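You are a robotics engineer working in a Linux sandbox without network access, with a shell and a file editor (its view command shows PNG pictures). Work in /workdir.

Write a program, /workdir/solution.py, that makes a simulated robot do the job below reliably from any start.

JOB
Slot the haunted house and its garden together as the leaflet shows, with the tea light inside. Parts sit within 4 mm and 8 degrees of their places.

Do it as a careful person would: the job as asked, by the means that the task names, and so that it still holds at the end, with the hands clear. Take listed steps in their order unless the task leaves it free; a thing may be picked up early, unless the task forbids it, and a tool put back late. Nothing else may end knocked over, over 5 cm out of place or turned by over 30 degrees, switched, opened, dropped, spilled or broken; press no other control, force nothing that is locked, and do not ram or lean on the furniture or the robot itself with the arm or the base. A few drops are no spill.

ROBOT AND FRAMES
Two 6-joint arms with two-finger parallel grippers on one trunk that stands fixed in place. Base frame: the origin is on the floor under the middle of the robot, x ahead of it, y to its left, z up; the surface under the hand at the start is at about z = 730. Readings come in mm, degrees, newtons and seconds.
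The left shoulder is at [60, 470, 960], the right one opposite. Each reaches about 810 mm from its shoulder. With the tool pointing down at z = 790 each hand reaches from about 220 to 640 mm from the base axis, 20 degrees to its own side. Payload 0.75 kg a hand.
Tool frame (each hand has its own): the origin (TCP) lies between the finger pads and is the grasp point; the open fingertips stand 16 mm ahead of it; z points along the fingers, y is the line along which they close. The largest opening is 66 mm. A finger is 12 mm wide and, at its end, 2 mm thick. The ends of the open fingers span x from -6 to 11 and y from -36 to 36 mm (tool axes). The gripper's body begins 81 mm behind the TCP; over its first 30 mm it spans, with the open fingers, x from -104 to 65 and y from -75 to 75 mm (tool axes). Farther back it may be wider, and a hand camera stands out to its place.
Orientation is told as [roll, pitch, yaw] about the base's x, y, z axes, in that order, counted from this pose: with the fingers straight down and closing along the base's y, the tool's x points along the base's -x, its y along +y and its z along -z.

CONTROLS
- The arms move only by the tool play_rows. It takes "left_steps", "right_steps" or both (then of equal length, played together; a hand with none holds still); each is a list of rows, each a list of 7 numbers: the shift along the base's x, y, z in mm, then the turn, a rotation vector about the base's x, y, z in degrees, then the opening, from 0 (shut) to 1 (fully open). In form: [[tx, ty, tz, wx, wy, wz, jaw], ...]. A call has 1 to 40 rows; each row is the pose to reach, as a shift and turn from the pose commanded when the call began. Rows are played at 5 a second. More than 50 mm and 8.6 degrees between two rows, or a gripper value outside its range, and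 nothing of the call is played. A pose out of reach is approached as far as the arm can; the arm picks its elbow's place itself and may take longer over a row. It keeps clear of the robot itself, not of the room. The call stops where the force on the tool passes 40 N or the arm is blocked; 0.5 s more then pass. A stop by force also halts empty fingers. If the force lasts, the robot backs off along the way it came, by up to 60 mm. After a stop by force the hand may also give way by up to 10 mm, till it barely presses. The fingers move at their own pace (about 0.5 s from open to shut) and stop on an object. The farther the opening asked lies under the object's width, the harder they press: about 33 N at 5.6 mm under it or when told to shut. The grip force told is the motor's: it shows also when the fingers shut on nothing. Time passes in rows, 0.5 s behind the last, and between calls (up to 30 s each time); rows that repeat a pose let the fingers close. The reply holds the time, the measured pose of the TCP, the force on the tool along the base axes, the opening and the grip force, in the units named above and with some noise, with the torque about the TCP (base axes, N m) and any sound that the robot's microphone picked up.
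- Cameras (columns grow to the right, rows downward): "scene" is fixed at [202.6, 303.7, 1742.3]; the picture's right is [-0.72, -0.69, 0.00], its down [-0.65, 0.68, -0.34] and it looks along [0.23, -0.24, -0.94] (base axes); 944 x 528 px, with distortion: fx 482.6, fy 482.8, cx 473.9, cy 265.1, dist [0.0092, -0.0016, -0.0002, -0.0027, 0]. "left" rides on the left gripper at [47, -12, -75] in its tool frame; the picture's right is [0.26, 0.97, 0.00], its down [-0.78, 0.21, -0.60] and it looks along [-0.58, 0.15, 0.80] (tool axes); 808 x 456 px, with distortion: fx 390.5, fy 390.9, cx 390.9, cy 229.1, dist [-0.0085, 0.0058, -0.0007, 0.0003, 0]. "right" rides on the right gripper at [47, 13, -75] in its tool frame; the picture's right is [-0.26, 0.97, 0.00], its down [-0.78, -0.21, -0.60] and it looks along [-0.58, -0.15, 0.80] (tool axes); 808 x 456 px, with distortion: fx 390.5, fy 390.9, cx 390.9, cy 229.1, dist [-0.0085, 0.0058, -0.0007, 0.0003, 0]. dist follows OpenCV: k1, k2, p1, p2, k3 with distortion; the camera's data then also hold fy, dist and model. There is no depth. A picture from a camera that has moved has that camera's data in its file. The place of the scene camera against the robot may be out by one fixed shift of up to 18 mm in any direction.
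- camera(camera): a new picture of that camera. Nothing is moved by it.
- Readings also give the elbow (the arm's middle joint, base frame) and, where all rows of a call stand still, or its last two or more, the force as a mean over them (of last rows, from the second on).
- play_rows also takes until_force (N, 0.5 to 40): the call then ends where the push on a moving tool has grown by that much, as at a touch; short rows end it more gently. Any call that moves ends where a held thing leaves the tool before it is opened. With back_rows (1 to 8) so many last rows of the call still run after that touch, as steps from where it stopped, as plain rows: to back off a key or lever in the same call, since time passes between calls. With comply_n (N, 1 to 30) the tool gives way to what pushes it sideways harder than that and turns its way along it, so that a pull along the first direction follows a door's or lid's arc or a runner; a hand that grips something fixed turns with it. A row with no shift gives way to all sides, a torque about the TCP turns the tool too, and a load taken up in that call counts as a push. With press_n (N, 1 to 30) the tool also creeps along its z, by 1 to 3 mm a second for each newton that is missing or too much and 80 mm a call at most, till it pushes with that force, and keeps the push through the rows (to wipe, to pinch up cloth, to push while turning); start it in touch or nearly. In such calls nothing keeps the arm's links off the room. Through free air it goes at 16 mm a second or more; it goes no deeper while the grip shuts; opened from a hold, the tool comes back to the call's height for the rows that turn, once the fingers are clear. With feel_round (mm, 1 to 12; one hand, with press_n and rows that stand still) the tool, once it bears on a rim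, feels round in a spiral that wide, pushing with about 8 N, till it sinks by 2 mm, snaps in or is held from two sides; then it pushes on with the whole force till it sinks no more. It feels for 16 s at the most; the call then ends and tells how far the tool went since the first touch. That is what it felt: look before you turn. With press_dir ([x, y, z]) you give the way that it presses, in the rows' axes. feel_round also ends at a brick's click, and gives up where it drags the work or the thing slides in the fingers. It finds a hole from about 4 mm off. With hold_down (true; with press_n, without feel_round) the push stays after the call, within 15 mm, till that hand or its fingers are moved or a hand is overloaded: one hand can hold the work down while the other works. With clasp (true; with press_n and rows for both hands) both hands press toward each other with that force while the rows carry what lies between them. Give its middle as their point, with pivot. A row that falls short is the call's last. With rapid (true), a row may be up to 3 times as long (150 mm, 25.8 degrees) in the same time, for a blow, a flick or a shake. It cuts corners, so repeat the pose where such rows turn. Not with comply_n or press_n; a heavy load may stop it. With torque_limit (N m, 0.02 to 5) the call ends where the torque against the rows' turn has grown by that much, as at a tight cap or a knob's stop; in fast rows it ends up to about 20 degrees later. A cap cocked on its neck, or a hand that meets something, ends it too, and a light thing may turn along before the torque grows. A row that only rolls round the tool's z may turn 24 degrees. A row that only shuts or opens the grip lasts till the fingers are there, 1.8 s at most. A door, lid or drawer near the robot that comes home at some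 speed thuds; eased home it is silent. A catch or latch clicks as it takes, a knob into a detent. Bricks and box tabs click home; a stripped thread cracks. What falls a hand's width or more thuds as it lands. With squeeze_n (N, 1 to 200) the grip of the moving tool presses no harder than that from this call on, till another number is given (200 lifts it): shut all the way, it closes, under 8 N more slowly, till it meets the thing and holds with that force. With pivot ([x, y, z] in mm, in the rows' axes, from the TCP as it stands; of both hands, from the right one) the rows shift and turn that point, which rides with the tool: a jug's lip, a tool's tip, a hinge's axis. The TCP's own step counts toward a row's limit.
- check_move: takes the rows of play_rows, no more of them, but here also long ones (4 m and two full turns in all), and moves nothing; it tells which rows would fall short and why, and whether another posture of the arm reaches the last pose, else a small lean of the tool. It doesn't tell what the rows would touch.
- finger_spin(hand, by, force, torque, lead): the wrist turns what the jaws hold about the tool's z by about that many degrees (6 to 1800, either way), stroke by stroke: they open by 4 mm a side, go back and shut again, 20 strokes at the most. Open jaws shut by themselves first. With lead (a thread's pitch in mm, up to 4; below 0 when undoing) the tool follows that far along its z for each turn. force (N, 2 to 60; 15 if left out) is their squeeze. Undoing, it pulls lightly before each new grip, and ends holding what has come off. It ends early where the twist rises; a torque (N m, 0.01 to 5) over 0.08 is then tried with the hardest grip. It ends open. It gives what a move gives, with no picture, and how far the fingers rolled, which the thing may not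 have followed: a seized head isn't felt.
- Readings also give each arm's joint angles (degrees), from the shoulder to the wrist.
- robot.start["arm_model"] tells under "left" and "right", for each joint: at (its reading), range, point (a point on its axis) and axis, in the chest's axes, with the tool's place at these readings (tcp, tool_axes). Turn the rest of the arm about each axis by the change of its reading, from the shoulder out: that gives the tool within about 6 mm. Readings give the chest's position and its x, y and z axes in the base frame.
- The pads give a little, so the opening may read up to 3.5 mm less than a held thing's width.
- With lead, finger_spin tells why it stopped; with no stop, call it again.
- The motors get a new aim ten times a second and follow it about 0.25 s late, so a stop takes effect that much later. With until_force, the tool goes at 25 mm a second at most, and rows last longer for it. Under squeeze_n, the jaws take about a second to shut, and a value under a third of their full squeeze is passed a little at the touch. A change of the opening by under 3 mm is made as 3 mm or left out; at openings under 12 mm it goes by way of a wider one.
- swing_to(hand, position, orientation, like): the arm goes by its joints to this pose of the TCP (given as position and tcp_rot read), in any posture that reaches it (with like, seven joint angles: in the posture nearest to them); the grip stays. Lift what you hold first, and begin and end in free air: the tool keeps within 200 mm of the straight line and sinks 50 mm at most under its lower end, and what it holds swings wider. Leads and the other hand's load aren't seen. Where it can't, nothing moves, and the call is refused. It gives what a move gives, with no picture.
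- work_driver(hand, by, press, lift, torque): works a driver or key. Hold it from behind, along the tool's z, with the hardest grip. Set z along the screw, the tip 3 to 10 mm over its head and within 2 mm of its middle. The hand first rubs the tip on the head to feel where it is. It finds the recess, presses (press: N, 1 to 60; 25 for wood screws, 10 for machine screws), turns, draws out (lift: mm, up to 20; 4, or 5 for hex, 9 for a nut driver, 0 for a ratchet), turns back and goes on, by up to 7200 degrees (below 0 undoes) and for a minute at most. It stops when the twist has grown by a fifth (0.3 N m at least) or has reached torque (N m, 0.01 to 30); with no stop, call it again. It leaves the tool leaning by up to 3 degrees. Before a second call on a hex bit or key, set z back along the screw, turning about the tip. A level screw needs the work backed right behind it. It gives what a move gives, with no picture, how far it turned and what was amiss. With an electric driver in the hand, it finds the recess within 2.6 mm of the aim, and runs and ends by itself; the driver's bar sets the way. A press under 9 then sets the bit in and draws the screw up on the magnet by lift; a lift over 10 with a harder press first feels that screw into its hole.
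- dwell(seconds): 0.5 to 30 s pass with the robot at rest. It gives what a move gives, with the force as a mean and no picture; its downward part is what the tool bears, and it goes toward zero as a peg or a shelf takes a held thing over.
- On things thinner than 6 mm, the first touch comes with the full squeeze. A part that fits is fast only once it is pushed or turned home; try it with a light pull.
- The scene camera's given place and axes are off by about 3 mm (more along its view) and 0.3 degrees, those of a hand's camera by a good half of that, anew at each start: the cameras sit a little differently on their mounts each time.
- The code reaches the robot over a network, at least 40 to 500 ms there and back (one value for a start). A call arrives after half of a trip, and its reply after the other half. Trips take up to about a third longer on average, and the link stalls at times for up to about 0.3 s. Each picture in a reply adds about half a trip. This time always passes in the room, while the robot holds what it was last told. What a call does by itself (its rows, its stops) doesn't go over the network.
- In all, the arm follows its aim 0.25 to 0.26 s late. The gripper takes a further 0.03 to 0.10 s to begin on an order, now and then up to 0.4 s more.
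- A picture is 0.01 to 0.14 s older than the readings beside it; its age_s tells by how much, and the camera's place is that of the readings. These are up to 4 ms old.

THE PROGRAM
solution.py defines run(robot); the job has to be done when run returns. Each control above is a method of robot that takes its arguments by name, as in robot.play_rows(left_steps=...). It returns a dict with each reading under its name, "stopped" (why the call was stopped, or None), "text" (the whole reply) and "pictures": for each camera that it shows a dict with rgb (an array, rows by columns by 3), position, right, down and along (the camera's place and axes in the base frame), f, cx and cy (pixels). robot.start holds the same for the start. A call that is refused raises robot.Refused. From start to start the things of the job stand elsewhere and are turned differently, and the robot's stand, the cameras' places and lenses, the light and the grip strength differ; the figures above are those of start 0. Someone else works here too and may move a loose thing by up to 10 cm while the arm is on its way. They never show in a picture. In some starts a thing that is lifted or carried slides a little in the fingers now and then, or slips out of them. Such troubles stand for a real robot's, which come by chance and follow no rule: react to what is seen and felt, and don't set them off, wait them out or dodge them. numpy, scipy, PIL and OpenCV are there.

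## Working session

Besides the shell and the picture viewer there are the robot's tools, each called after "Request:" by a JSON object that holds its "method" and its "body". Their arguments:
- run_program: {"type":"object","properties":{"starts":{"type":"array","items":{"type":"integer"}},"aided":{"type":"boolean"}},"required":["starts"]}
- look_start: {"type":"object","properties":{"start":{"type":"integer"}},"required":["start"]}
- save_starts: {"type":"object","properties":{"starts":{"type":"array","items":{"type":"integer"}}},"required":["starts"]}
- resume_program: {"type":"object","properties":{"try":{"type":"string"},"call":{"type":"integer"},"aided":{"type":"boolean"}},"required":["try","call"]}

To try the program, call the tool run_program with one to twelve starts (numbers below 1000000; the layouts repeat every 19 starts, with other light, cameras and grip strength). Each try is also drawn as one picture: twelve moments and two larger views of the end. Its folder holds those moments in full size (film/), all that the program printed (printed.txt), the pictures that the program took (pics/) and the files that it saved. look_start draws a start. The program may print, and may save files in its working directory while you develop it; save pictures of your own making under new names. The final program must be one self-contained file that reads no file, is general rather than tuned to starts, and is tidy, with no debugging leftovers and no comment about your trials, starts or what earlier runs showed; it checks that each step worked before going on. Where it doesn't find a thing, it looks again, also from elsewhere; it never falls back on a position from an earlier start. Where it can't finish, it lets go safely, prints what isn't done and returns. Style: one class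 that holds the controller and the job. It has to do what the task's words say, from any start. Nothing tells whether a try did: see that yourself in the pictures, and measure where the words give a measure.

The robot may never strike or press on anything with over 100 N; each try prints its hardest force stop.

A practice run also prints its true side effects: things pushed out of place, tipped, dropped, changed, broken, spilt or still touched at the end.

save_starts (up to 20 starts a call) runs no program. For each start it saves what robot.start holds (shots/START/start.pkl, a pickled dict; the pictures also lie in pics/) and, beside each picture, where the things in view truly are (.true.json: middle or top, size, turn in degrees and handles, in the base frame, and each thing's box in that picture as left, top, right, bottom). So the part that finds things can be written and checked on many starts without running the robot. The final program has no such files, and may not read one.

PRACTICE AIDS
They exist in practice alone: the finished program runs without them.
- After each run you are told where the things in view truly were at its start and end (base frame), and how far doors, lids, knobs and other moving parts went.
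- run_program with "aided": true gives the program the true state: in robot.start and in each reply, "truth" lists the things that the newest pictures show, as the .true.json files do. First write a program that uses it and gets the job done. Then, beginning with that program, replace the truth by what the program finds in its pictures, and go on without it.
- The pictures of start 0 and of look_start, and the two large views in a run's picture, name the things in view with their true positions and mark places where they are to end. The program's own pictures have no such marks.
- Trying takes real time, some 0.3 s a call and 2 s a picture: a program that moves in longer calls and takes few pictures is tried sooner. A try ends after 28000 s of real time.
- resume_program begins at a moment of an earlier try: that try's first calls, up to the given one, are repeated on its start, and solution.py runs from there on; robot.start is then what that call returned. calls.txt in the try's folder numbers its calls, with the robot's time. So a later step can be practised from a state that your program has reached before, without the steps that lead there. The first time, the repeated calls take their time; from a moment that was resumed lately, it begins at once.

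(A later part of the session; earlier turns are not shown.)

View /workdir/pics/g.png

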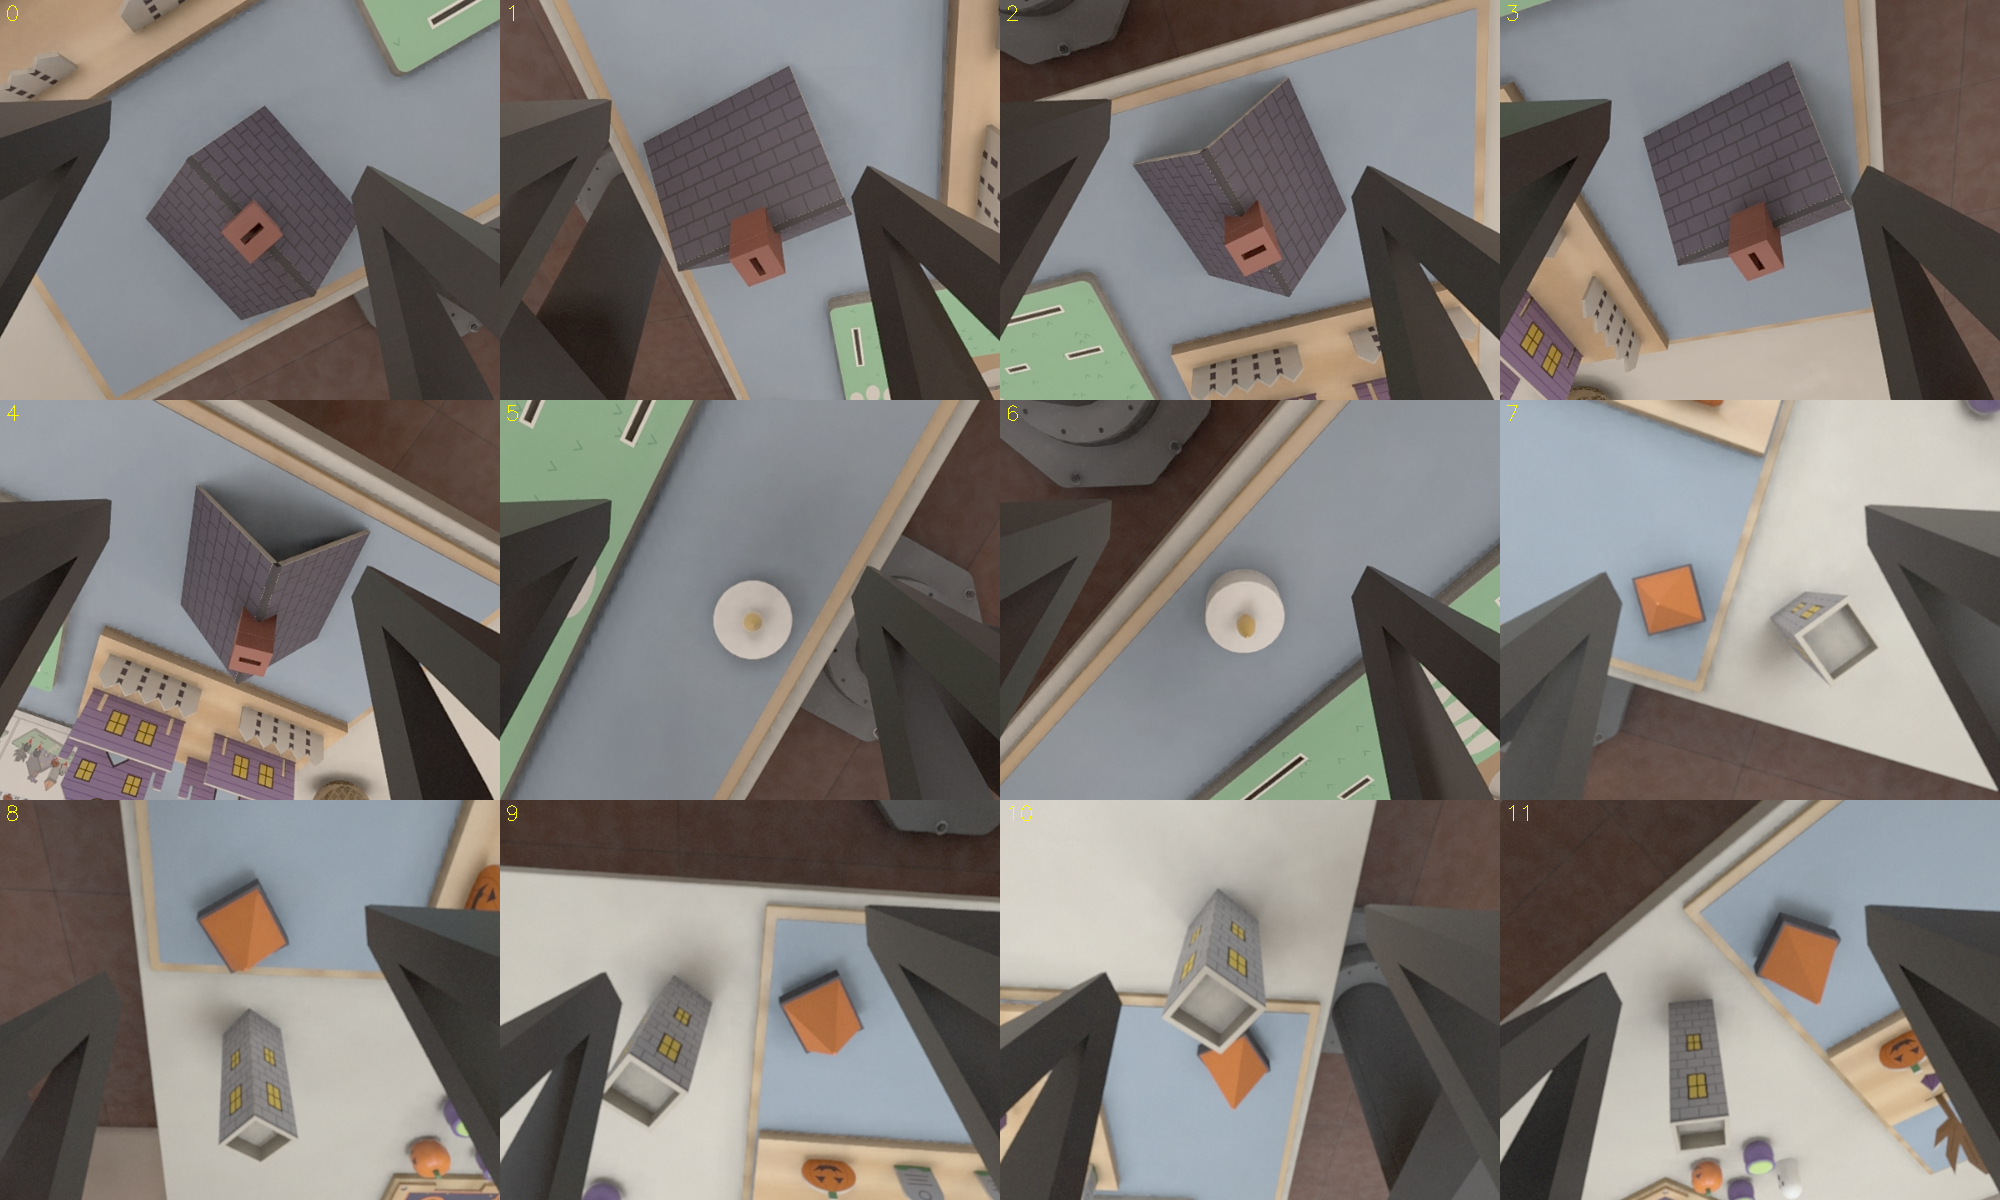

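```bash
cd /workdir && ls src dev runs && cat src/a_geom.py src/b_arm.py
```

```text
dev:
__pycache__
build.py
cal0.py
cal1.py
cardfit.py
carve.py
ctl.py
dbg.py
eng0.py
fric.py
job.py
kin.py
meas.py
mont.py
plot.py
short.sh
showlog.py
solidfit.py
util.py

runs:
002_start5
003_start18
004_start3
005_start3
006_start3
007_start3
008_start1
008_start22
008_start3
009_start3
010_start3
011_start3
012_start3
013_start3
014_start25
014_start3

src:
a_geom.py
b_arm.py
c_shapes.py
d_vision.py
"""Slots a card haunted house and its garden together, as its leaflet shows.

Lengths are in mm and angles in degrees. Every thing, hand and camera is a
frame in one tree. Edge models of the things are fitted to the pictures of the
hand cameras, which places the things and calibrates the arms. One hand sets a
part while the other watches; a part that no single arm can both fetch and set
changes hands on its way.
"""
import itertools
from types import SimpleNamespace as Record

import cv2
import numpy as np
from scipy.optimize import least_squares
from scipy.spatial import ConvexHull, cKDTree
from scipy.spatial.transform import Rotation

# ------------------------------------------------------------------ geometry

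X, Y, Z = np.eye(3)


def length(vectors):
    return np.linalg.norm(vectors, axis=-1)


def unit(vectors):
    return np.asarray(vectors, float) / length(vectors)[..., None]


def shift(offset):
    """The pose, or poses, for a shift."""
    pose = np.tile(np.eye(4), np.shape(offset)[:-1] + (1, 1))
    pose[..., :3, 3] = offset
    return pose


def turn(axis, degrees):
    """The pose, or poses, for a turn about a unit axis."""
    x, y, z = axis
    cross = np.array([[0, -z, y, 0], [z, 0, -x, 0], [-y, x, 0, 0], [0, 0, 0, 0]])
    angle = np.radians(degrees)[..., None, None]
    return np.eye(4) + np.sin(angle) * cross + (1 - np.cos(angle)) * (cross @ cross)


def moved(step):
    """The pose for a shift and a rotation vector."""
    pose = shift(step[:3])
    pose[:3, :3] = cv2.Rodrigues(np.radians(np.asarray(step[3:], float)))[0]
    return pose


def step_of(pose):
    """The shift and the rotation vector of a pose, or of poses."""
    spin = Rotation.from_matrix(pose[..., :3, :3]).as_rotvec(degrees=True)
    return np.concatenate([pose[..., :3, 3], spin], axis=-1)


inverse = np.linalg.inv


def carry(pose, points):
    """Points of a frame, or of frames, in the parent frame."""
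    turned = np.asarray(points, float) @ np.swapaxes(pose[..., :3, :3], -1, -2)
    return turned + (pose[:3, 3] if pose.ndim == 2 else pose[..., None, :3, 3])


def from_axes(x, y, z, origin=(0, 0, 0)):
    left, _, right = np.linalg.svd(np.array([x, y, z], float).T)
    pose = shift(origin)
    pose[:3, :3] = left @ right
    return pose


def about(point, pose):
    """The same turn, made about a point."""
    return shift(point) @ pose @ shift(-np.asarray(point, float))


def between(start, end, shares):
    """Poses on the straight way from one pose to another."""
    step = step_of(inverse(start) @ end)
    return np.array([start @ moved(step * share) for share in shares])


def heading(vectors):
    return np.degrees(np.arctan2(vectors[..., 1], vectors[..., 0]))


def angle_between(a, b):
    return np.degrees(np.arccos(np.clip((unit(a) * unit(b)).sum(-1), -1, 1)))


def frame(name, parent=None, local=np.eye(4), **details):
    return Record(name=name, parent=parent, local=local, **details)


def world(node):
    return node.local if node.parent is None else world(node.parent) @ node.local


def rides_on(node, other):
    return node is not None and (node is other or rides_on(node.parent, other))


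def attach(node, parent):
    """Hangs a frame under another one, or under none, without moving it."""
    pose = world(node)
    node.parent = parent
    node.local = pose if parent is None else inverse(world(parent)) @ pose


# ---------------------------------------------------------------------- arms

MIRROR = {"left": -1, "right": 1}
TOOL_DOWN = np.diag([-1.0, 1.0, -1.0, 1.0])
UPPER_ARM, FOREARM, WRIST_TO_TOOL = np.array([59.55, 0, 300]), 300.0, 199.8
JOINT_LOW = np.array([-100, -90, 24, -165, 14, -168])
JOINT_HIGH = np.array([120, 66, 165, 165, 118, 168])
# (joint that carries it, kg, place in that joint's frame)
MASSES = [(1, 0.8, (39, 0, 195)), (2, 0.75, (0, 0, 165)), (5, 0.75, (-20, 0, 95))]
FULL_OPENING = 66.0


def shoulder(side):
    return np.array([60.0, -470.0 * MIRROR[side], 960.0])


def joint_axes(side):
    roll = MIRROR[side] * Z
    return roll, Y, Y, roll, Y, roll


def joint_frames(side, joints):
    offsets = shoulder(side), 0 * Z, UPPER_ARM, FOREARM * Z, 0 * Z, 0 * Z
    frames, pose = [], np.eye(4)
    for offset, axis, angle in zip(offsets, joint_axes(side), np.moveaxis(joints, -1, 0)):
        pose = pose @ shift(offset) @ turn(axis, angle)
        frames.append(pose)
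    return frames


def tool_pose(side, joints):
    return joint_frames(side, joints)[-1] @ shift(WRIST_TO_TOOL * Z)


def joints_for(side, poses):
    """The joint angles for tool poses, elbow up; NaN where out of reach."""
    wrist = poses[..., :3, 3] - WRIST_TO_TOOL * poses[..., :3, 2] - shoulder(side)
    span, upper = length(wrist), length(UPPER_ARM)
    crook = np.degrees(np.arctan2(UPPER_ARM[0], UPPER_ARM[2]))
    with np.errstate(invalid="ignore"):
        bend = np.arccos((span ** 2 - upper ** 2 - FOREARM ** 2) / (2 * upper * FOREARM))
        rise = np.arccos((span ** 2 + upper ** 2 - FOREARM ** 2) / (2 * upper * span))
    waist, elbow = heading(wrist), np.degrees(bend) + crook
    lift = angle_between(wrist, Z) - np.degrees(rise) - crook
    rest = turn(Y, -lift - elbow) @ turn(Z, -waist) @ poses
    twist, pitch = heading(rest[..., :3, 2]), angle_between(rest[..., :3, 2], Z)
    roll = heading(rest[..., 2, :2] * (-1, 1))
    sign = MIRROR[side]
    return np.stack([sign * waist, lift, elbow, sign * twist, pitch, sign * roll], axis=-1)


def joint_room(joints):
    """How far the joints are from their nearest limit; below zero beyond it."""
    room = np.minimum(joints - JOINT_LOW, JOINT_HIGH - joints).min(-1)
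    return np.nan_to_num(room, nan=-99.0)


def gravity_loads(side, joints):
    """The torque of the arm's own weight on each joint, in N m."""
    frames = joint_frames(side, joints)
    loads = np.zeros(np.shape(joints))
    for carrier, mass, place in MASSES:
        centre = frames[carrier][..., :3, :] @ (*place, 1)
        for j, axis in enumerate(joint_axes(side)[:carrier + 1]):
            lever, hinge = centre - frames[j][..., :3, 3], frames[j][..., :3, :3] @ axis
            moment = lever[..., 0] * hinge[..., 1] - lever[..., 1] * hinge[..., 0]
            loads[..., j] += 0.00981 * mass * moment
    return loads


def joint_errors(side, calibration, joints):
    """How far the links stand from the motors' readings: offsets, and flex under load."""
    return calibration[:6] + calibration[6:12] * gravity_loads(side, joints)


def read_pose(reply, side):
    pose = shift(reply[side + "_position"])
    pose[:3, :3] = Rotation.from_euler("xyz", reply[side + "_tcp_rot"], degrees=True).as_matrix()
    return pose @ TOOL_DOWN


def picture_pose(picture):
    return from_axes(picture["right"], picture["down"], picture["along"], picture["position"])
```

```bash
cd /workdir && cat src/c_shapes.py src/d_vision.py
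```

```text
# -------------------------------------------------------------------- shapes

ANY = (np.nan,) * 3
GREEN, EARTH, STONE = (118, 162, 113), (152, 112, 78), (203, 184, 164)
RIM, SLOT, WOOD, BOARD = (225, 210, 188), (45, 38, 30), (190, 148, 104), (178, 168, 150)
PURPLE, YELLOW, INK, WHITE = (135, 98, 160), (225, 180, 55), (50, 46, 48), (215, 205, 190)
GREY, MOSS, ORANGE, VIOLET = (140, 135, 135), (65, 108, 62), (215, 100, 42), (85, 55, 108)
BLACK, BROWN, SLATE, BRICK = (42, 36, 36), (112, 72, 42), (62, 54, 66), (145, 72, 58)
CARD, TAB, SLAB = 3.0, 9.0, 12.0


def sides_of(corners):
    return zip(corners, np.roll(corners, -1, axis=0))


def normal_of(corners):
    return unit(np.cross(corners, np.roll(corners, -1, axis=0)).sum(0))


def rectangle(u, v, half_u, half_v):
    return [(u + a * half_u, v + b * half_v) for a, b in ((-1, -1), (1, -1), (1, 1), (-1, 1))]


def arc(u, v, radius_u, radius_v, first, last, count):
    angles = np.radians(np.linspace(first, last, count))
    return list(zip(u + radius_u * np.cos(angles), v + radius_v * np.sin(angles)))


def oval(u, v, radius_u, radius_v, count=20):
    swell = 1 + (np.pi / count) ** 2 / 3
    return arc(u, v, radius_u * swell, radius_v * swell, 0, 360 - 360 / count, count)


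def flipped(outline):
    return [(-u, v) for u, v in outline[::-1]]


def mirrored(half):
    """A whole outline from its right half, which runs upward."""
    return half + [point for point in flipped(half) if abs(point[0]) > 1e-6]


def level(outline, z):
    return np.array([(u, v, z) for u, v in outline])


def prism(outline, low, high, colour, rim_colour):
    """Faces as (corners, colour); corners run anticlockwise as seen from outside."""
    walls = [(np.array([(*a, low), (*b, low), (*b, high), (*a, high)]), rim_colour)
             for a, b in sides_of(outline)]
    return [(level(outline, high), colour), (level(outline[::-1], low), colour)] + walls


def spaced(a, b, pitch):
    count = max(1, round(length(b - a) / pitch))
    return a + np.outer((np.arange(count) + 0.5) / count, b - a)


def face_points(corners, pitch):
    """Points along the rim of a face and over its inside."""
    normal, along = normal_of(corners), unit(corners[1] - corners[0])
    plane = from_axes(along, np.cross(normal, along), normal, corners[0])
    flat = carry(inverse(plane), corners)[:, :2].astype(np.float32)
    grid = itertools.product(*(np.arange(a, b, pitch) for a, b in zip(flat.min(0), flat.max(0))))
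    inside = [(u, v, 0) for u, v in grid if cv2.pointPolygonTest(flat, (u, v), True) > pitch / 2]
    rim = [spaced(a, b, pitch) for a, b in sides_of(corners)]
    return np.vstack([corners, *rim, carry(plane, np.reshape(inside, (-1, 3)))])


def thinned(points, pitch):
    return points[np.unique(np.round(points / pitch), axis=0, return_index=True)[1]]


def hull_planes(corners):
    return np.unique(ConvexHull(corners).equations.round(5), axis=0)


def shape(faces, prints=(), blocks=(), sheet=None):
    """The model of a thing: its edges with the colours on both sides, and its bulk.

    A print is (corners, colour, colour around it). Blocks are the convex pieces
    that hide what lies behind them; a card has a sheet in their stead.
    """
    rims, lines = {}, []
    for corners, colour in faces:
        normal = normal_of(corners)
        for a, b in sides_of(corners):
            breadth = np.abs((corners - a) @ np.cross(normal, unit(b - a))).max()
            rims[tuple(np.r_[a, b].round(2))] = np.r_[normal, colour, breadth]
    for ends, left in rims.items():
        back = ends[3:] + ends[:3]
        if back not in rims or ends < back:
            right = rims.get(back, np.r_[left[:3], ANY, 99])
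            lines.append((np.array(ends[:3]), np.array(ends[3:]), left, right))
    for corners, colour, ground in prints:
        normal = normal_of(corners)
        lines += [(a, b, np.r_[normal, colour, 99], np.r_[normal, ground, 99])
                  for a, b in sides_of(corners)]
    rows = np.array([np.r_[point, unit(b - a), left, right]
                     for a, b, left, right in lines for point in spaced(a, b, 2.5)])
    both = rows[:, 6:].reshape(-1, 2, 7)
    cloud = thinned(np.vstack([face_points(corners, 5.0) for corners, _ in faces]), 2.0)
    middle = (cloud.min(0) + cloud.max(0)) / 2
    return Record(points=rows[:, :3], along=rows[:, 3:6], normals=both[..., :3],
                  colours=both[..., 3:6], breadths=both[..., 6], cloud=cloud, middle=middle,
                  radius=length(cloud - middle).max(), sheet=sheet,
                  blocks=[hull_planes(block) for block in blocks])


def corners_of(faces):
    return np.vstack([corners for corners, _ in faces])


def on_sheet(sheet, u, v):
    """How far points of a card's plane lie inside its outline; below zero outside."""
    column, row = (np.clip(np.nan_to_num(w) * 2 + 250, 0, 499).astype(int) for w in (u, v))
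    return sheet[row, column]


def card(half, colour, prints=(), holes=()):
    """A card printed alike on both faces: x across, y through, z up from its seat."""
    outline, upright = mirrored(half), turn(X, 90)
    filled = np.zeros((500, 500), np.uint8)
    for value, polygon in [(1, outline)] + [(0, hole) for hole in holes]:
        cv2.fillPoly(filled, [np.round(np.array(polygon) * 2 + 249.5).astype(int)], value)
    inside, outside = (cv2.distanceTransform(m, cv2.DIST_L2, 5) for m in (filled, 1 - filled))
    faces = [(carry(upright, corners), paint)
             for corners, paint in prism(outline, -CARD / 2, CARD / 2, colour, BOARD)]
    marks = [(carry(turn(Z, back) @ upright, level(polygon, CARD / 2)), paint, ground)
             for polygon, paint, ground in prints for back in (0, 180)]
    return shape(faces, marks, sheet=(inside - outside) / 2)


def pair(polygon, colour, ground):
    return [(polygon, colour, ground), (flipped(polygon), colour, ground)]


def tab(half_width, middle=0.0):
    right = [(half_width - 1.5, -TAB), (half_width, 1.5 - TAB), (half_width, 0)]
    return [(middle + u, v) for u, v in (flipped(right) + right if middle else right)]


def gable_wall(opening, frame_around, windows):
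    half = tab(9, 24) + [(54, 0), (54, 46), (45.8, 46), (43.8, 44), (43.8, 30), (40.2, 30),
                         (40.2, 70), (0, 115)]
    prints = [(oval(0, 82, 9.6, 9.6), YELLOW, ANY), (opening, ANY, INK),
              (frame_around, INK, PURPLE)]
    return card(half, PURPLE, prints + windows, [opening])


def slit(depth):
    return [(0, depth), (1.8, depth), (1.8, 2), (3.8, 0)]


def cards():
    picket = [(8.6, 24), (0, 33)]
    gaps = [mark for u in (8.6, 25.8) for v, half in ((2.4, 2.3), (12.35, 3.35))
            for mark in pair(rectangle(u, v, 2.2, half), INK, WHITE)]
    boughs = [(19.5, 0), (10.5, 10.3), (9.7, 38), (26, 44.5), (38, 61), (20, 54), (30.5, 72),
              (31.5, 91), (13, 66), (14.7, 86), (8, 102)]
    grin = [(0, 6.4), (7.2, 7.4), (13.2, 14.3), (7, 11.9), (5, 13.8), (2.7, 11.3)]
    return {
        "door wall": gable_wall(mirrored([(10, 0), (10, 26), (0, 36)]),
                                mirrored([(12.4, 0), (12.4, 27), (0, 39.3)]),
                                pair(rectangle(24, 50, 7, 9), YELLOW, ANY)),
        "window wall": gable_wall(rectangle(0, 34, 13, 13), rectangle(0, 34, 15.5, 15.5), []),
        "side wall": card([(30.2, 0), (32.2, 2), (32.2, 30), (35.8, 30), (35.8, 2), (37.8, 0),
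                           (47, 0), (47, 63)], PURPLE,
                          pair(rectangle(14, 36, 7.2, 10.3), YELLOW, ANY)),
        "bat": card(tab(6) + [(8.5, 0), (6, 10), (14, 14), (21, 11), (28.7, 15.8), (24, 30),
                              (7, 22), (5, 33), (0, 28)], VIOLET),
        "black tree": card(tab(14) + boughs + [(u, 102 - v) for u, v in slit(54)[::-1]], BLACK),
        "brown tree": card(slit(48) + boughs, BROWN),
        "gravestone": card(tab(10) + [(16, 0)] + arc(0, 27, 16, 16, 0, 90, 7), GREY,
                           [(rectangle(0, v, half, 0.7), INK, GREY)
                            for v, half in ((11.3, 10), (15.7, 8), (20.1, 10))]),
        "pumpkin": card(tab(7) + arc(0, 15, 23, 18.4, -54, 82, 11) + [(2.5, 41)], ORANGE,
                        pair([(2.7, 19), (12, 19), (7.5, 25.8)], INK, ORANGE)
                        + [(mirrored(grin), INK, ORANGE)]),
        "ghost": card(tab(12.5) + [(19, 0), (15, 25), (22, 34.3), (14, 35.3)]
                      + arc(0, 44, 14, 14, 0, 90, 7), WHITE,
                      pair(oval(5, 46.2, 2.35, 3.45, 10), INK, WHITE)
                      + [(oval(0, 36.3, 2.9, 4, 10), INK, WHITE)]),
        "fence": card(tab(25) + [(43, 0)] + [(u + step, v) for step in (34.4, 17.2, 0)
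                                             for u, v in picket], WHITE, gaps),
    }


def slab(half_u, half_v, colour, rim_colour, prints=()):
    faces = prism(rectangle(0, 0, half_u, half_v), -SLAB, 0, colour, rim_colour)
    return shape(faces, prints, [corners_of(faces)])


def garden():
    """The base: x along it, y from its fences to its house, z up from its top."""
    slots = [(u, v, 9.5) for u in (-39, 9) for v in (4, 72)] + [
        (98, 52, 14.5), (-118, -38, 13), (-62, -38, 7.5), (56, -38, 10.5), (116, -38, 10.5),
        (-95, -82, 25.5), (84, -82, 25.5)]
    prints = [(rectangle(-15, 38, 42, 34), EARTH, GREEN), (oval(-15, 38, 18.8, 18.8), ANY, EARTH),
              (rectangle(-116, 50, 20.25, 20.25), RIM, GREEN),
              (rectangle(-116, 50, 18.5, 18.5), (80, 68, 55), RIM)]
    for u, v, half in slots:
        prints += [(rectangle(u, v, half, 1.8), SLOT, RIM),
                   (rectangle(u, v, half + 1.7, 3.55), RIM, GREEN)]
    prints += [(oval(-19 + 8 * (k % 2), -10 - 16 * k, 15, 6.5), STONE, GREEN) for k in range(6)]
    return slab(150, 100, GREEN, ANY, [(level(p, 0), a, b) for p, a, b in prints])


def tea_light(r=18, h=16, fr=3.5, top=35):
    body = prism(oval(0, 0, r, r, 24), 0, h, WHITE, WHITE)
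    flame = prism(oval(0, 0, fr, fr, 6), h, top, ANY, ANY)
    return shape(body + flame, blocks=[corners_of(body), corners_of(flame)])


def roof(e=54, ez=2, rz=63, L=48, cu=12, cv=12, top=84, su=6.5, sv=1.8, ie=51.8):
    """x across the ridge, z up from the eaves."""
    slope = (rz - ez) / e
    section = [(ie, 0), (e, ez), (0, rz), (0, ie * slope)]
    panel = [(carry(turn(X, 90), corners), colour)
             for corners, colour in prism(section, -L, L, BOARD, SLATE)]
    other = [(carry(turn(Z, 180), corners), colour) for corners, colour in panel]
    chimney = prism(rectangle(0, 0, cu, cv), rz - cu * slope, top, BRICK, BRICK)
    pieces = [[face for k, face in enumerate(half) if k != 4] for half in (panel, other)] + [chimney]
    return shape(sum(pieces, []), [(level(rectangle(0, 0, su, sv), top), SLOT, BRICK)],
                 [corners_of(piece) for piece in pieces])


def tower(r=18, h=114, s=15, w=6, z0=45, z1=85, wh=9):
    faces = prism(rectangle(0, 0, r, r), 0, h, WHITE, GREY)
    windows = [(carry(turn(Z, yaw) @ turn(X, 90), level(rectangle(0, v, w, wh), r)), YELLOW, ANY)
               for v in (z0, z1) for yaw in range(0, 360, 90)]
    socket = (level(rectangle(0, 0, s, s), h), ANY, WHITE)
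    return shape(faces, windows + [socket], [corners_of(faces)])


def cap(r=22, t=10, p=21, top=50, plug=14.5, deep=10):
    """z up from its seat on the tower."""
    plate = prism(rectangle(0, 0, r, r), 0, t, SLATE, SLATE)
    spire = [(np.array([a, b, (0, 0, top)]), ORANGE) for a, b in sides_of(level(rectangle(0, 0, p, p), t))]
    peg = prism(rectangle(0, 0, plug, plug), -deep, 0, ANY, ANY)
    return shape(plate + spire + peg, blocks=[corners_of(plate + spire), corners_of(peg)])


def box(low, high):
    return np.array(list(itertools.product(*zip(low, high))), float)


def gripper_pieces(side, opening):
    """Convex pieces of a gripper in its tool frame; the first two are the fingers."""
    sections = [(16, -4, 9, 2.5), (0, -10, 13, 10), (-22, -20, 22, 20), (-45, -29, 30, 25),
                (-68, -29, 30, 30)]
    finger = np.array([(x, opening / 2 + y, z) for z, low, high, thick in sections
                       for x in (low, high) for y in (0, thick)])
    lens = 12.5 * MIRROR[side]
    return [finger, finger * (1, -1, 1), box((-38, -77, -100), (32, 77, -66)),
            box((30, lens - 12, -88), (65, lens + 12, -68)),
            box((-135, -26, -132), (-38, 26, -95)), box((-32, -36, -232), (32, 36, -100))]


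# -------------------------------------------------------------------- vision

TONE_AXES = np.array([[0.7, 7, 0], [0.7, -7, -7], [0.7, 0, 7]], np.float32)


def tone(rgb):
    """Colour in units in which light and shade count for little."""
    return np.log(np.asarray(rgb, np.float32) + 22) @ TONE_AXES


def likeness(a, b):
    gap = a - b
    return np.nan_to_num(np.exp(-0.5 * np.einsum("...k,...k", gap, gap)))


def lit(colours, rise):
    """The tones of faces whose normals point upward by that share."""
    return tone(colours * np.interp(rise, (-1, 0, 1), (0.42, 0.6, 1.0))[..., None])


def make_view(picture, parent, local, gain):
    lens = np.array([[picture["f"], 0, picture["cx"]], [0, picture["fy"], picture["cy"]], Z])
    plain = cv2.undistort(np.asarray(picture["rgb"]), lens, np.array(picture["dist"], float))
    rgb = cv2.GaussianBlur(plain.astype(np.float32), (0, 0), 0.6) / np.float32(gain)
    return frame("view", parent, local, lens=lens, rgb=rgb, tones=tone(rgb),
                 size=np.array(rgb.shape[1::-1]), screens=[])


def pixels(view, points):
    seen = carry(inverse(world(view)), points)
    depth = np.maximum(seen[..., 2:], 1e-3)
    return seen[..., :2] / depth * np.diag(view.lens)[:2] + view.lens[:2, 2]


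def in_frame(view, spots, border=4):
    return ((spots > border) & (spots < view.size - border)).all(-1)


def behind_block(eye, points, planes, margin):
    """Whether the lines from the eye to the points pass through a convex block."""
    start = planes[:, :3] @ eye + planes[:, 3] - margin
    end = points @ planes[:, :3].T + planes[:, 3] - margin
    with np.errstate(all="ignore"):
        share = start / (start - end)
    entry = np.where((start > 0) & (end <= 0), share, 0).max(1)
    leave = np.where((start <= 0) & (end > 0), share, 1).min(1)
    return (entry < leave) & ~((start > 0) & (end > 0)).any(1)


def behind_sheet(eye, points, sheet, margin):
    hidden = np.zeros(len(points), bool)
    for face in (-CARD / 2, CARD / 2):
        with np.errstate(all="ignore"):
            share = (face - eye[1]) / (points[:, 1] - eye[1])
            hit = eye + share[:, None] * (points - eye)
        short = (share > 0) & ((1 - share) * length(points - eye) > 0.6)
        hidden |= short & (on_sheet(sheet, hit[:, 0], hit[:, 2]) > -margin)
    return hidden


def hidden_by_things(eye, points, things, own=None):
    hidden, rays = np.zeros(len(points), bool), unit(points - eye)
    for thing in things:
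        pose, model = world(thing), thing.shape
        to_middle = carry(pose, model.middle) - eye
        near = (rays @ to_middle) ** 2 > to_middle @ to_middle - (model.radius + 2) ** 2
        near &= ~hidden
        if near.any():
            back, margin = inverse(pose), -0.3 if thing is own else 0.7
            ends = carry(back, eye), carry(back, points[near])
            for planes in model.blocks:
                hidden[near] |= behind_block(*ends, planes, margin)
            if model.sheet is not None:
                hidden[near] |= behind_sheet(*ends, model.sheet, margin)
    return hidden


def hidden_by_robot(view, points):
    """The view's screens are the blocks of the robot, in the camera's frame."""
    seen, hidden = carry(inverse(world(view)), points), np.zeros(len(points), bool)
    for planes in view.screens:
        hidden |= behind_block(0 * Z, seen, planes, 0.5)
    return hidden


def expected_edges(view, thing, things):
    """The edge points of a thing that a view should show, with the tones on both sides."""
    model, pose, camera = thing.shape, world(thing), world(view)
    points, focal = carry(pose, model.points), view.lens[0, 0]
    to_eye = carry(inverse(pose), camera[:3, 3]) - model.points
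    distance = length(to_eye)
    facing = np.einsum("nsk,nk->ns", model.normals, to_eye) / distance[:, None]
    wide = (facing > 0.06) & (facing * model.breadths * focal / distance[:, None] > 2.2)
    tones = np.where(wide[..., None], lit(model.colours, model.normals @ pose[2, :3]), np.nan)
    spots = pixels(view, points)
    along = pixels(view, carry(pose, model.points + model.along)) - spots
    stretch = length(along)
    keep = np.flatnonzero(
        ~np.isnan(tones).all((1, 2)) & (likeness(tones[:, 0], tones[:, 1]) < 0.7)
        & (stretch * distance / focal > 0.25) & in_frame(view, spots))
    keep = keep[~hidden_by_robot(view, points[keep])]
    keep = keep[~hidden_by_things(camera[:3, 3], points[keep], things, thing)]
    return Record(view=view, thing=thing, points=model.points[keep], spots=spots[keep],
                  across=along[keep, ::-1] * (-1, 1) / stretch[keep, None],
                  tones=tones[keep].astype(np.float32), weight=np.minimum(1, stretch[keep]))


def sample(image, spots):
    spots = spots.astype(np.float32)
    return cv2.remap(image, spots[..., 0], spots[..., 1], cv2.INTER_LINEAR,
                     borderMode=cv2.BORDER_REPLICATE)


def contrast(tones, before, after):
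    """How much better the tones on the two sides of an edge fit than they would if swapped."""
    left, right = tones[..., 0, :], tones[..., 1, :]
    known = np.maximum(1, (~np.isnan(tones[..., 0])).sum(-1))
    return (likeness(before, left) - likeness(after, left)
            + likeness(after, right) - likeness(before, right)) / known


def match_edges(edges, reach):
    """Seeks each edge point across its edge, up to so many pixels off."""
    offsets = np.arange(-reach - 1.5, reach + 1.6, 0.5)
    rgb = sample(edges.view.rgb, edges.spots[:, None] + edges.across[:, None] * offsets[:, None])
    tones, offsets = tone(rgb), offsets[3:-3]
    slope = length(rgb[:, 4:-2] - rgb[:, 2:-4])
    peak = np.zeros(slope.shape, bool)
    peak[:, 1:-1] = (slope[:, 1:-1] >= slope[:, :-2]) & (slope[:, 1:-1] > slope[:, 2:])
    score = peak * (slope > 3) * contrast(edges.tones[:, None], tones[:, :-6], tones[:, 6:])
    best = np.clip((score * (1 - 0.3 * (offsets / reach) ** 2)).argmax(1), 1, len(offsets) - 2)
    rows = np.arange(len(best))
    before, top, after = (slope[rows, best + k] for k in (-1, 0, 1))
    fine = np.clip(0.25 * (before - after) / (before - 2 * top + after - 1e-6), -0.5, 0.5)
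    edges.found = edges.spots + edges.across * (offsets[best] + fine)[:, None]
    edges.matched = score[rows, best] > 0.12


def best_offset(view, edge_sets, reach):
    """The shift in the picture at which the expected edges fit best."""
    spots, across, tones = (np.concatenate([getattr(edges, key) for edges in edge_sets])
                            for key in ("spots", "across", "tones"))
    best, pitch = np.zeros(2), max(1.0, reach / 12)
    some = np.linspace(0, len(spots) - 1, min(200, len(spots))).astype(int)
    for span, step in ((reach, pitch), (pitch, 1.0))[:1 + (pitch > 1)]:
        line = np.arange(-span, span + 0.1, step)
        offsets = best + np.stack(np.meshgrid(line, line), axis=-1).reshape(-1, 1, 2)
        before, after = (sample(view.tones, spots[some] + offsets + gap * across[some])
                         for gap in (-1 - step / 2, 1 + step / 2))
        best = offsets[contrast(tones[some], before, after).sum(1).argmax(), 0]
    return best


def edge_equations(edges, nodes):
    """How far each edge point misses, and how steps of the free frames would move it."""
    view, camera = edges.view, world(edges.view)
    points = carry(world(edges.thing), edges.points)
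    seen = carry(inverse(camera), points)
    edges.miss = ((edges.found - pixels(view, points)) * edges.across).sum(1)
    across = edges.across * np.diag(view.lens)[:2]
    pull = np.c_[across, -(across * seen[:, :2]).sum(1) / seen[:, 2]] / seen[:, 2:]
    slopes = np.zeros((len(points), len(nodes), 6))
    for k, node in enumerate(nodes):
        sign = rides_on(edges.thing, node) - rides_on(view, node)
        if sign:
            pose = world(node)
            local = pull @ camera[:3, :3].T @ pose[:3, :3]
            lever = np.radians(np.cross(carry(inverse(pose), points), local))
            slopes[:, k] = sign * np.c_[local, lever]
    return slopes.reshape(len(points), -1)


def fit(views, targets, things, free, search=0, reaches=(6, 4, 2.5, 2)):
    """Moves the free frames until the targets' edges lie on those in the views.

    free lists (frame, how far it may be out along and about its own axes).
    """
    nodes, starts = [node for node, _ in free], [node.local for node, _ in free]
    prior = np.concatenate([doubt for _, doubt in free]).astype(float) ** -2
    for stage, reach in enumerate(reaches):
        edge_sets = []
        for view in views:
            shown = [expected_edges(view, thing, things) for thing in targets]
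            shown = [edges for edges in shown if len(edges.spots)]
            offset = best_offset(view, shown, search) if shown and search and not stage else 0
            for edges in shown:
                edges.spots = edges.spots + offset
                match_edges(edges, reach)
            edge_sets += shown
        for repeat in range(4):
            scale = search if search and not stage and not repeat else max(0.5, reach / 4)
            gone = [step_of(inverse(start) @ node.local) for start, node in zip(starts, nodes)]
            information, pull = np.diag(prior), -prior * np.concatenate(gone)
            for edges in edge_sets:
                slopes = edge_equations(edges, nodes)
                weight = edges.matched * edges.weight / (1 + (edges.miss / scale) ** 2)
                information += slopes.T @ (slopes * weight[:, None])
                pull += slopes.T @ (weight * edges.miss)
            for node, step in zip(nodes, np.linalg.solve(information, pull).reshape(-1, 6)):
                node.local = node.local @ moved(step)
    return Record(edges=edge_sets, doubt=inverse(information))


def agreement(result, thing, view=None):
    """How many of a thing's expected edge points a fit found, and their share."""
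    hits = [edges.matched & (np.abs(edges.miss) < 1.1) for edges in result.edges
            if edges.thing is thing and (view is None or edges.view is view)]
    count = sum(int(hit.sum()) for hit in hits)
    return count, count / max(1, sum(map(len, hits)))
```

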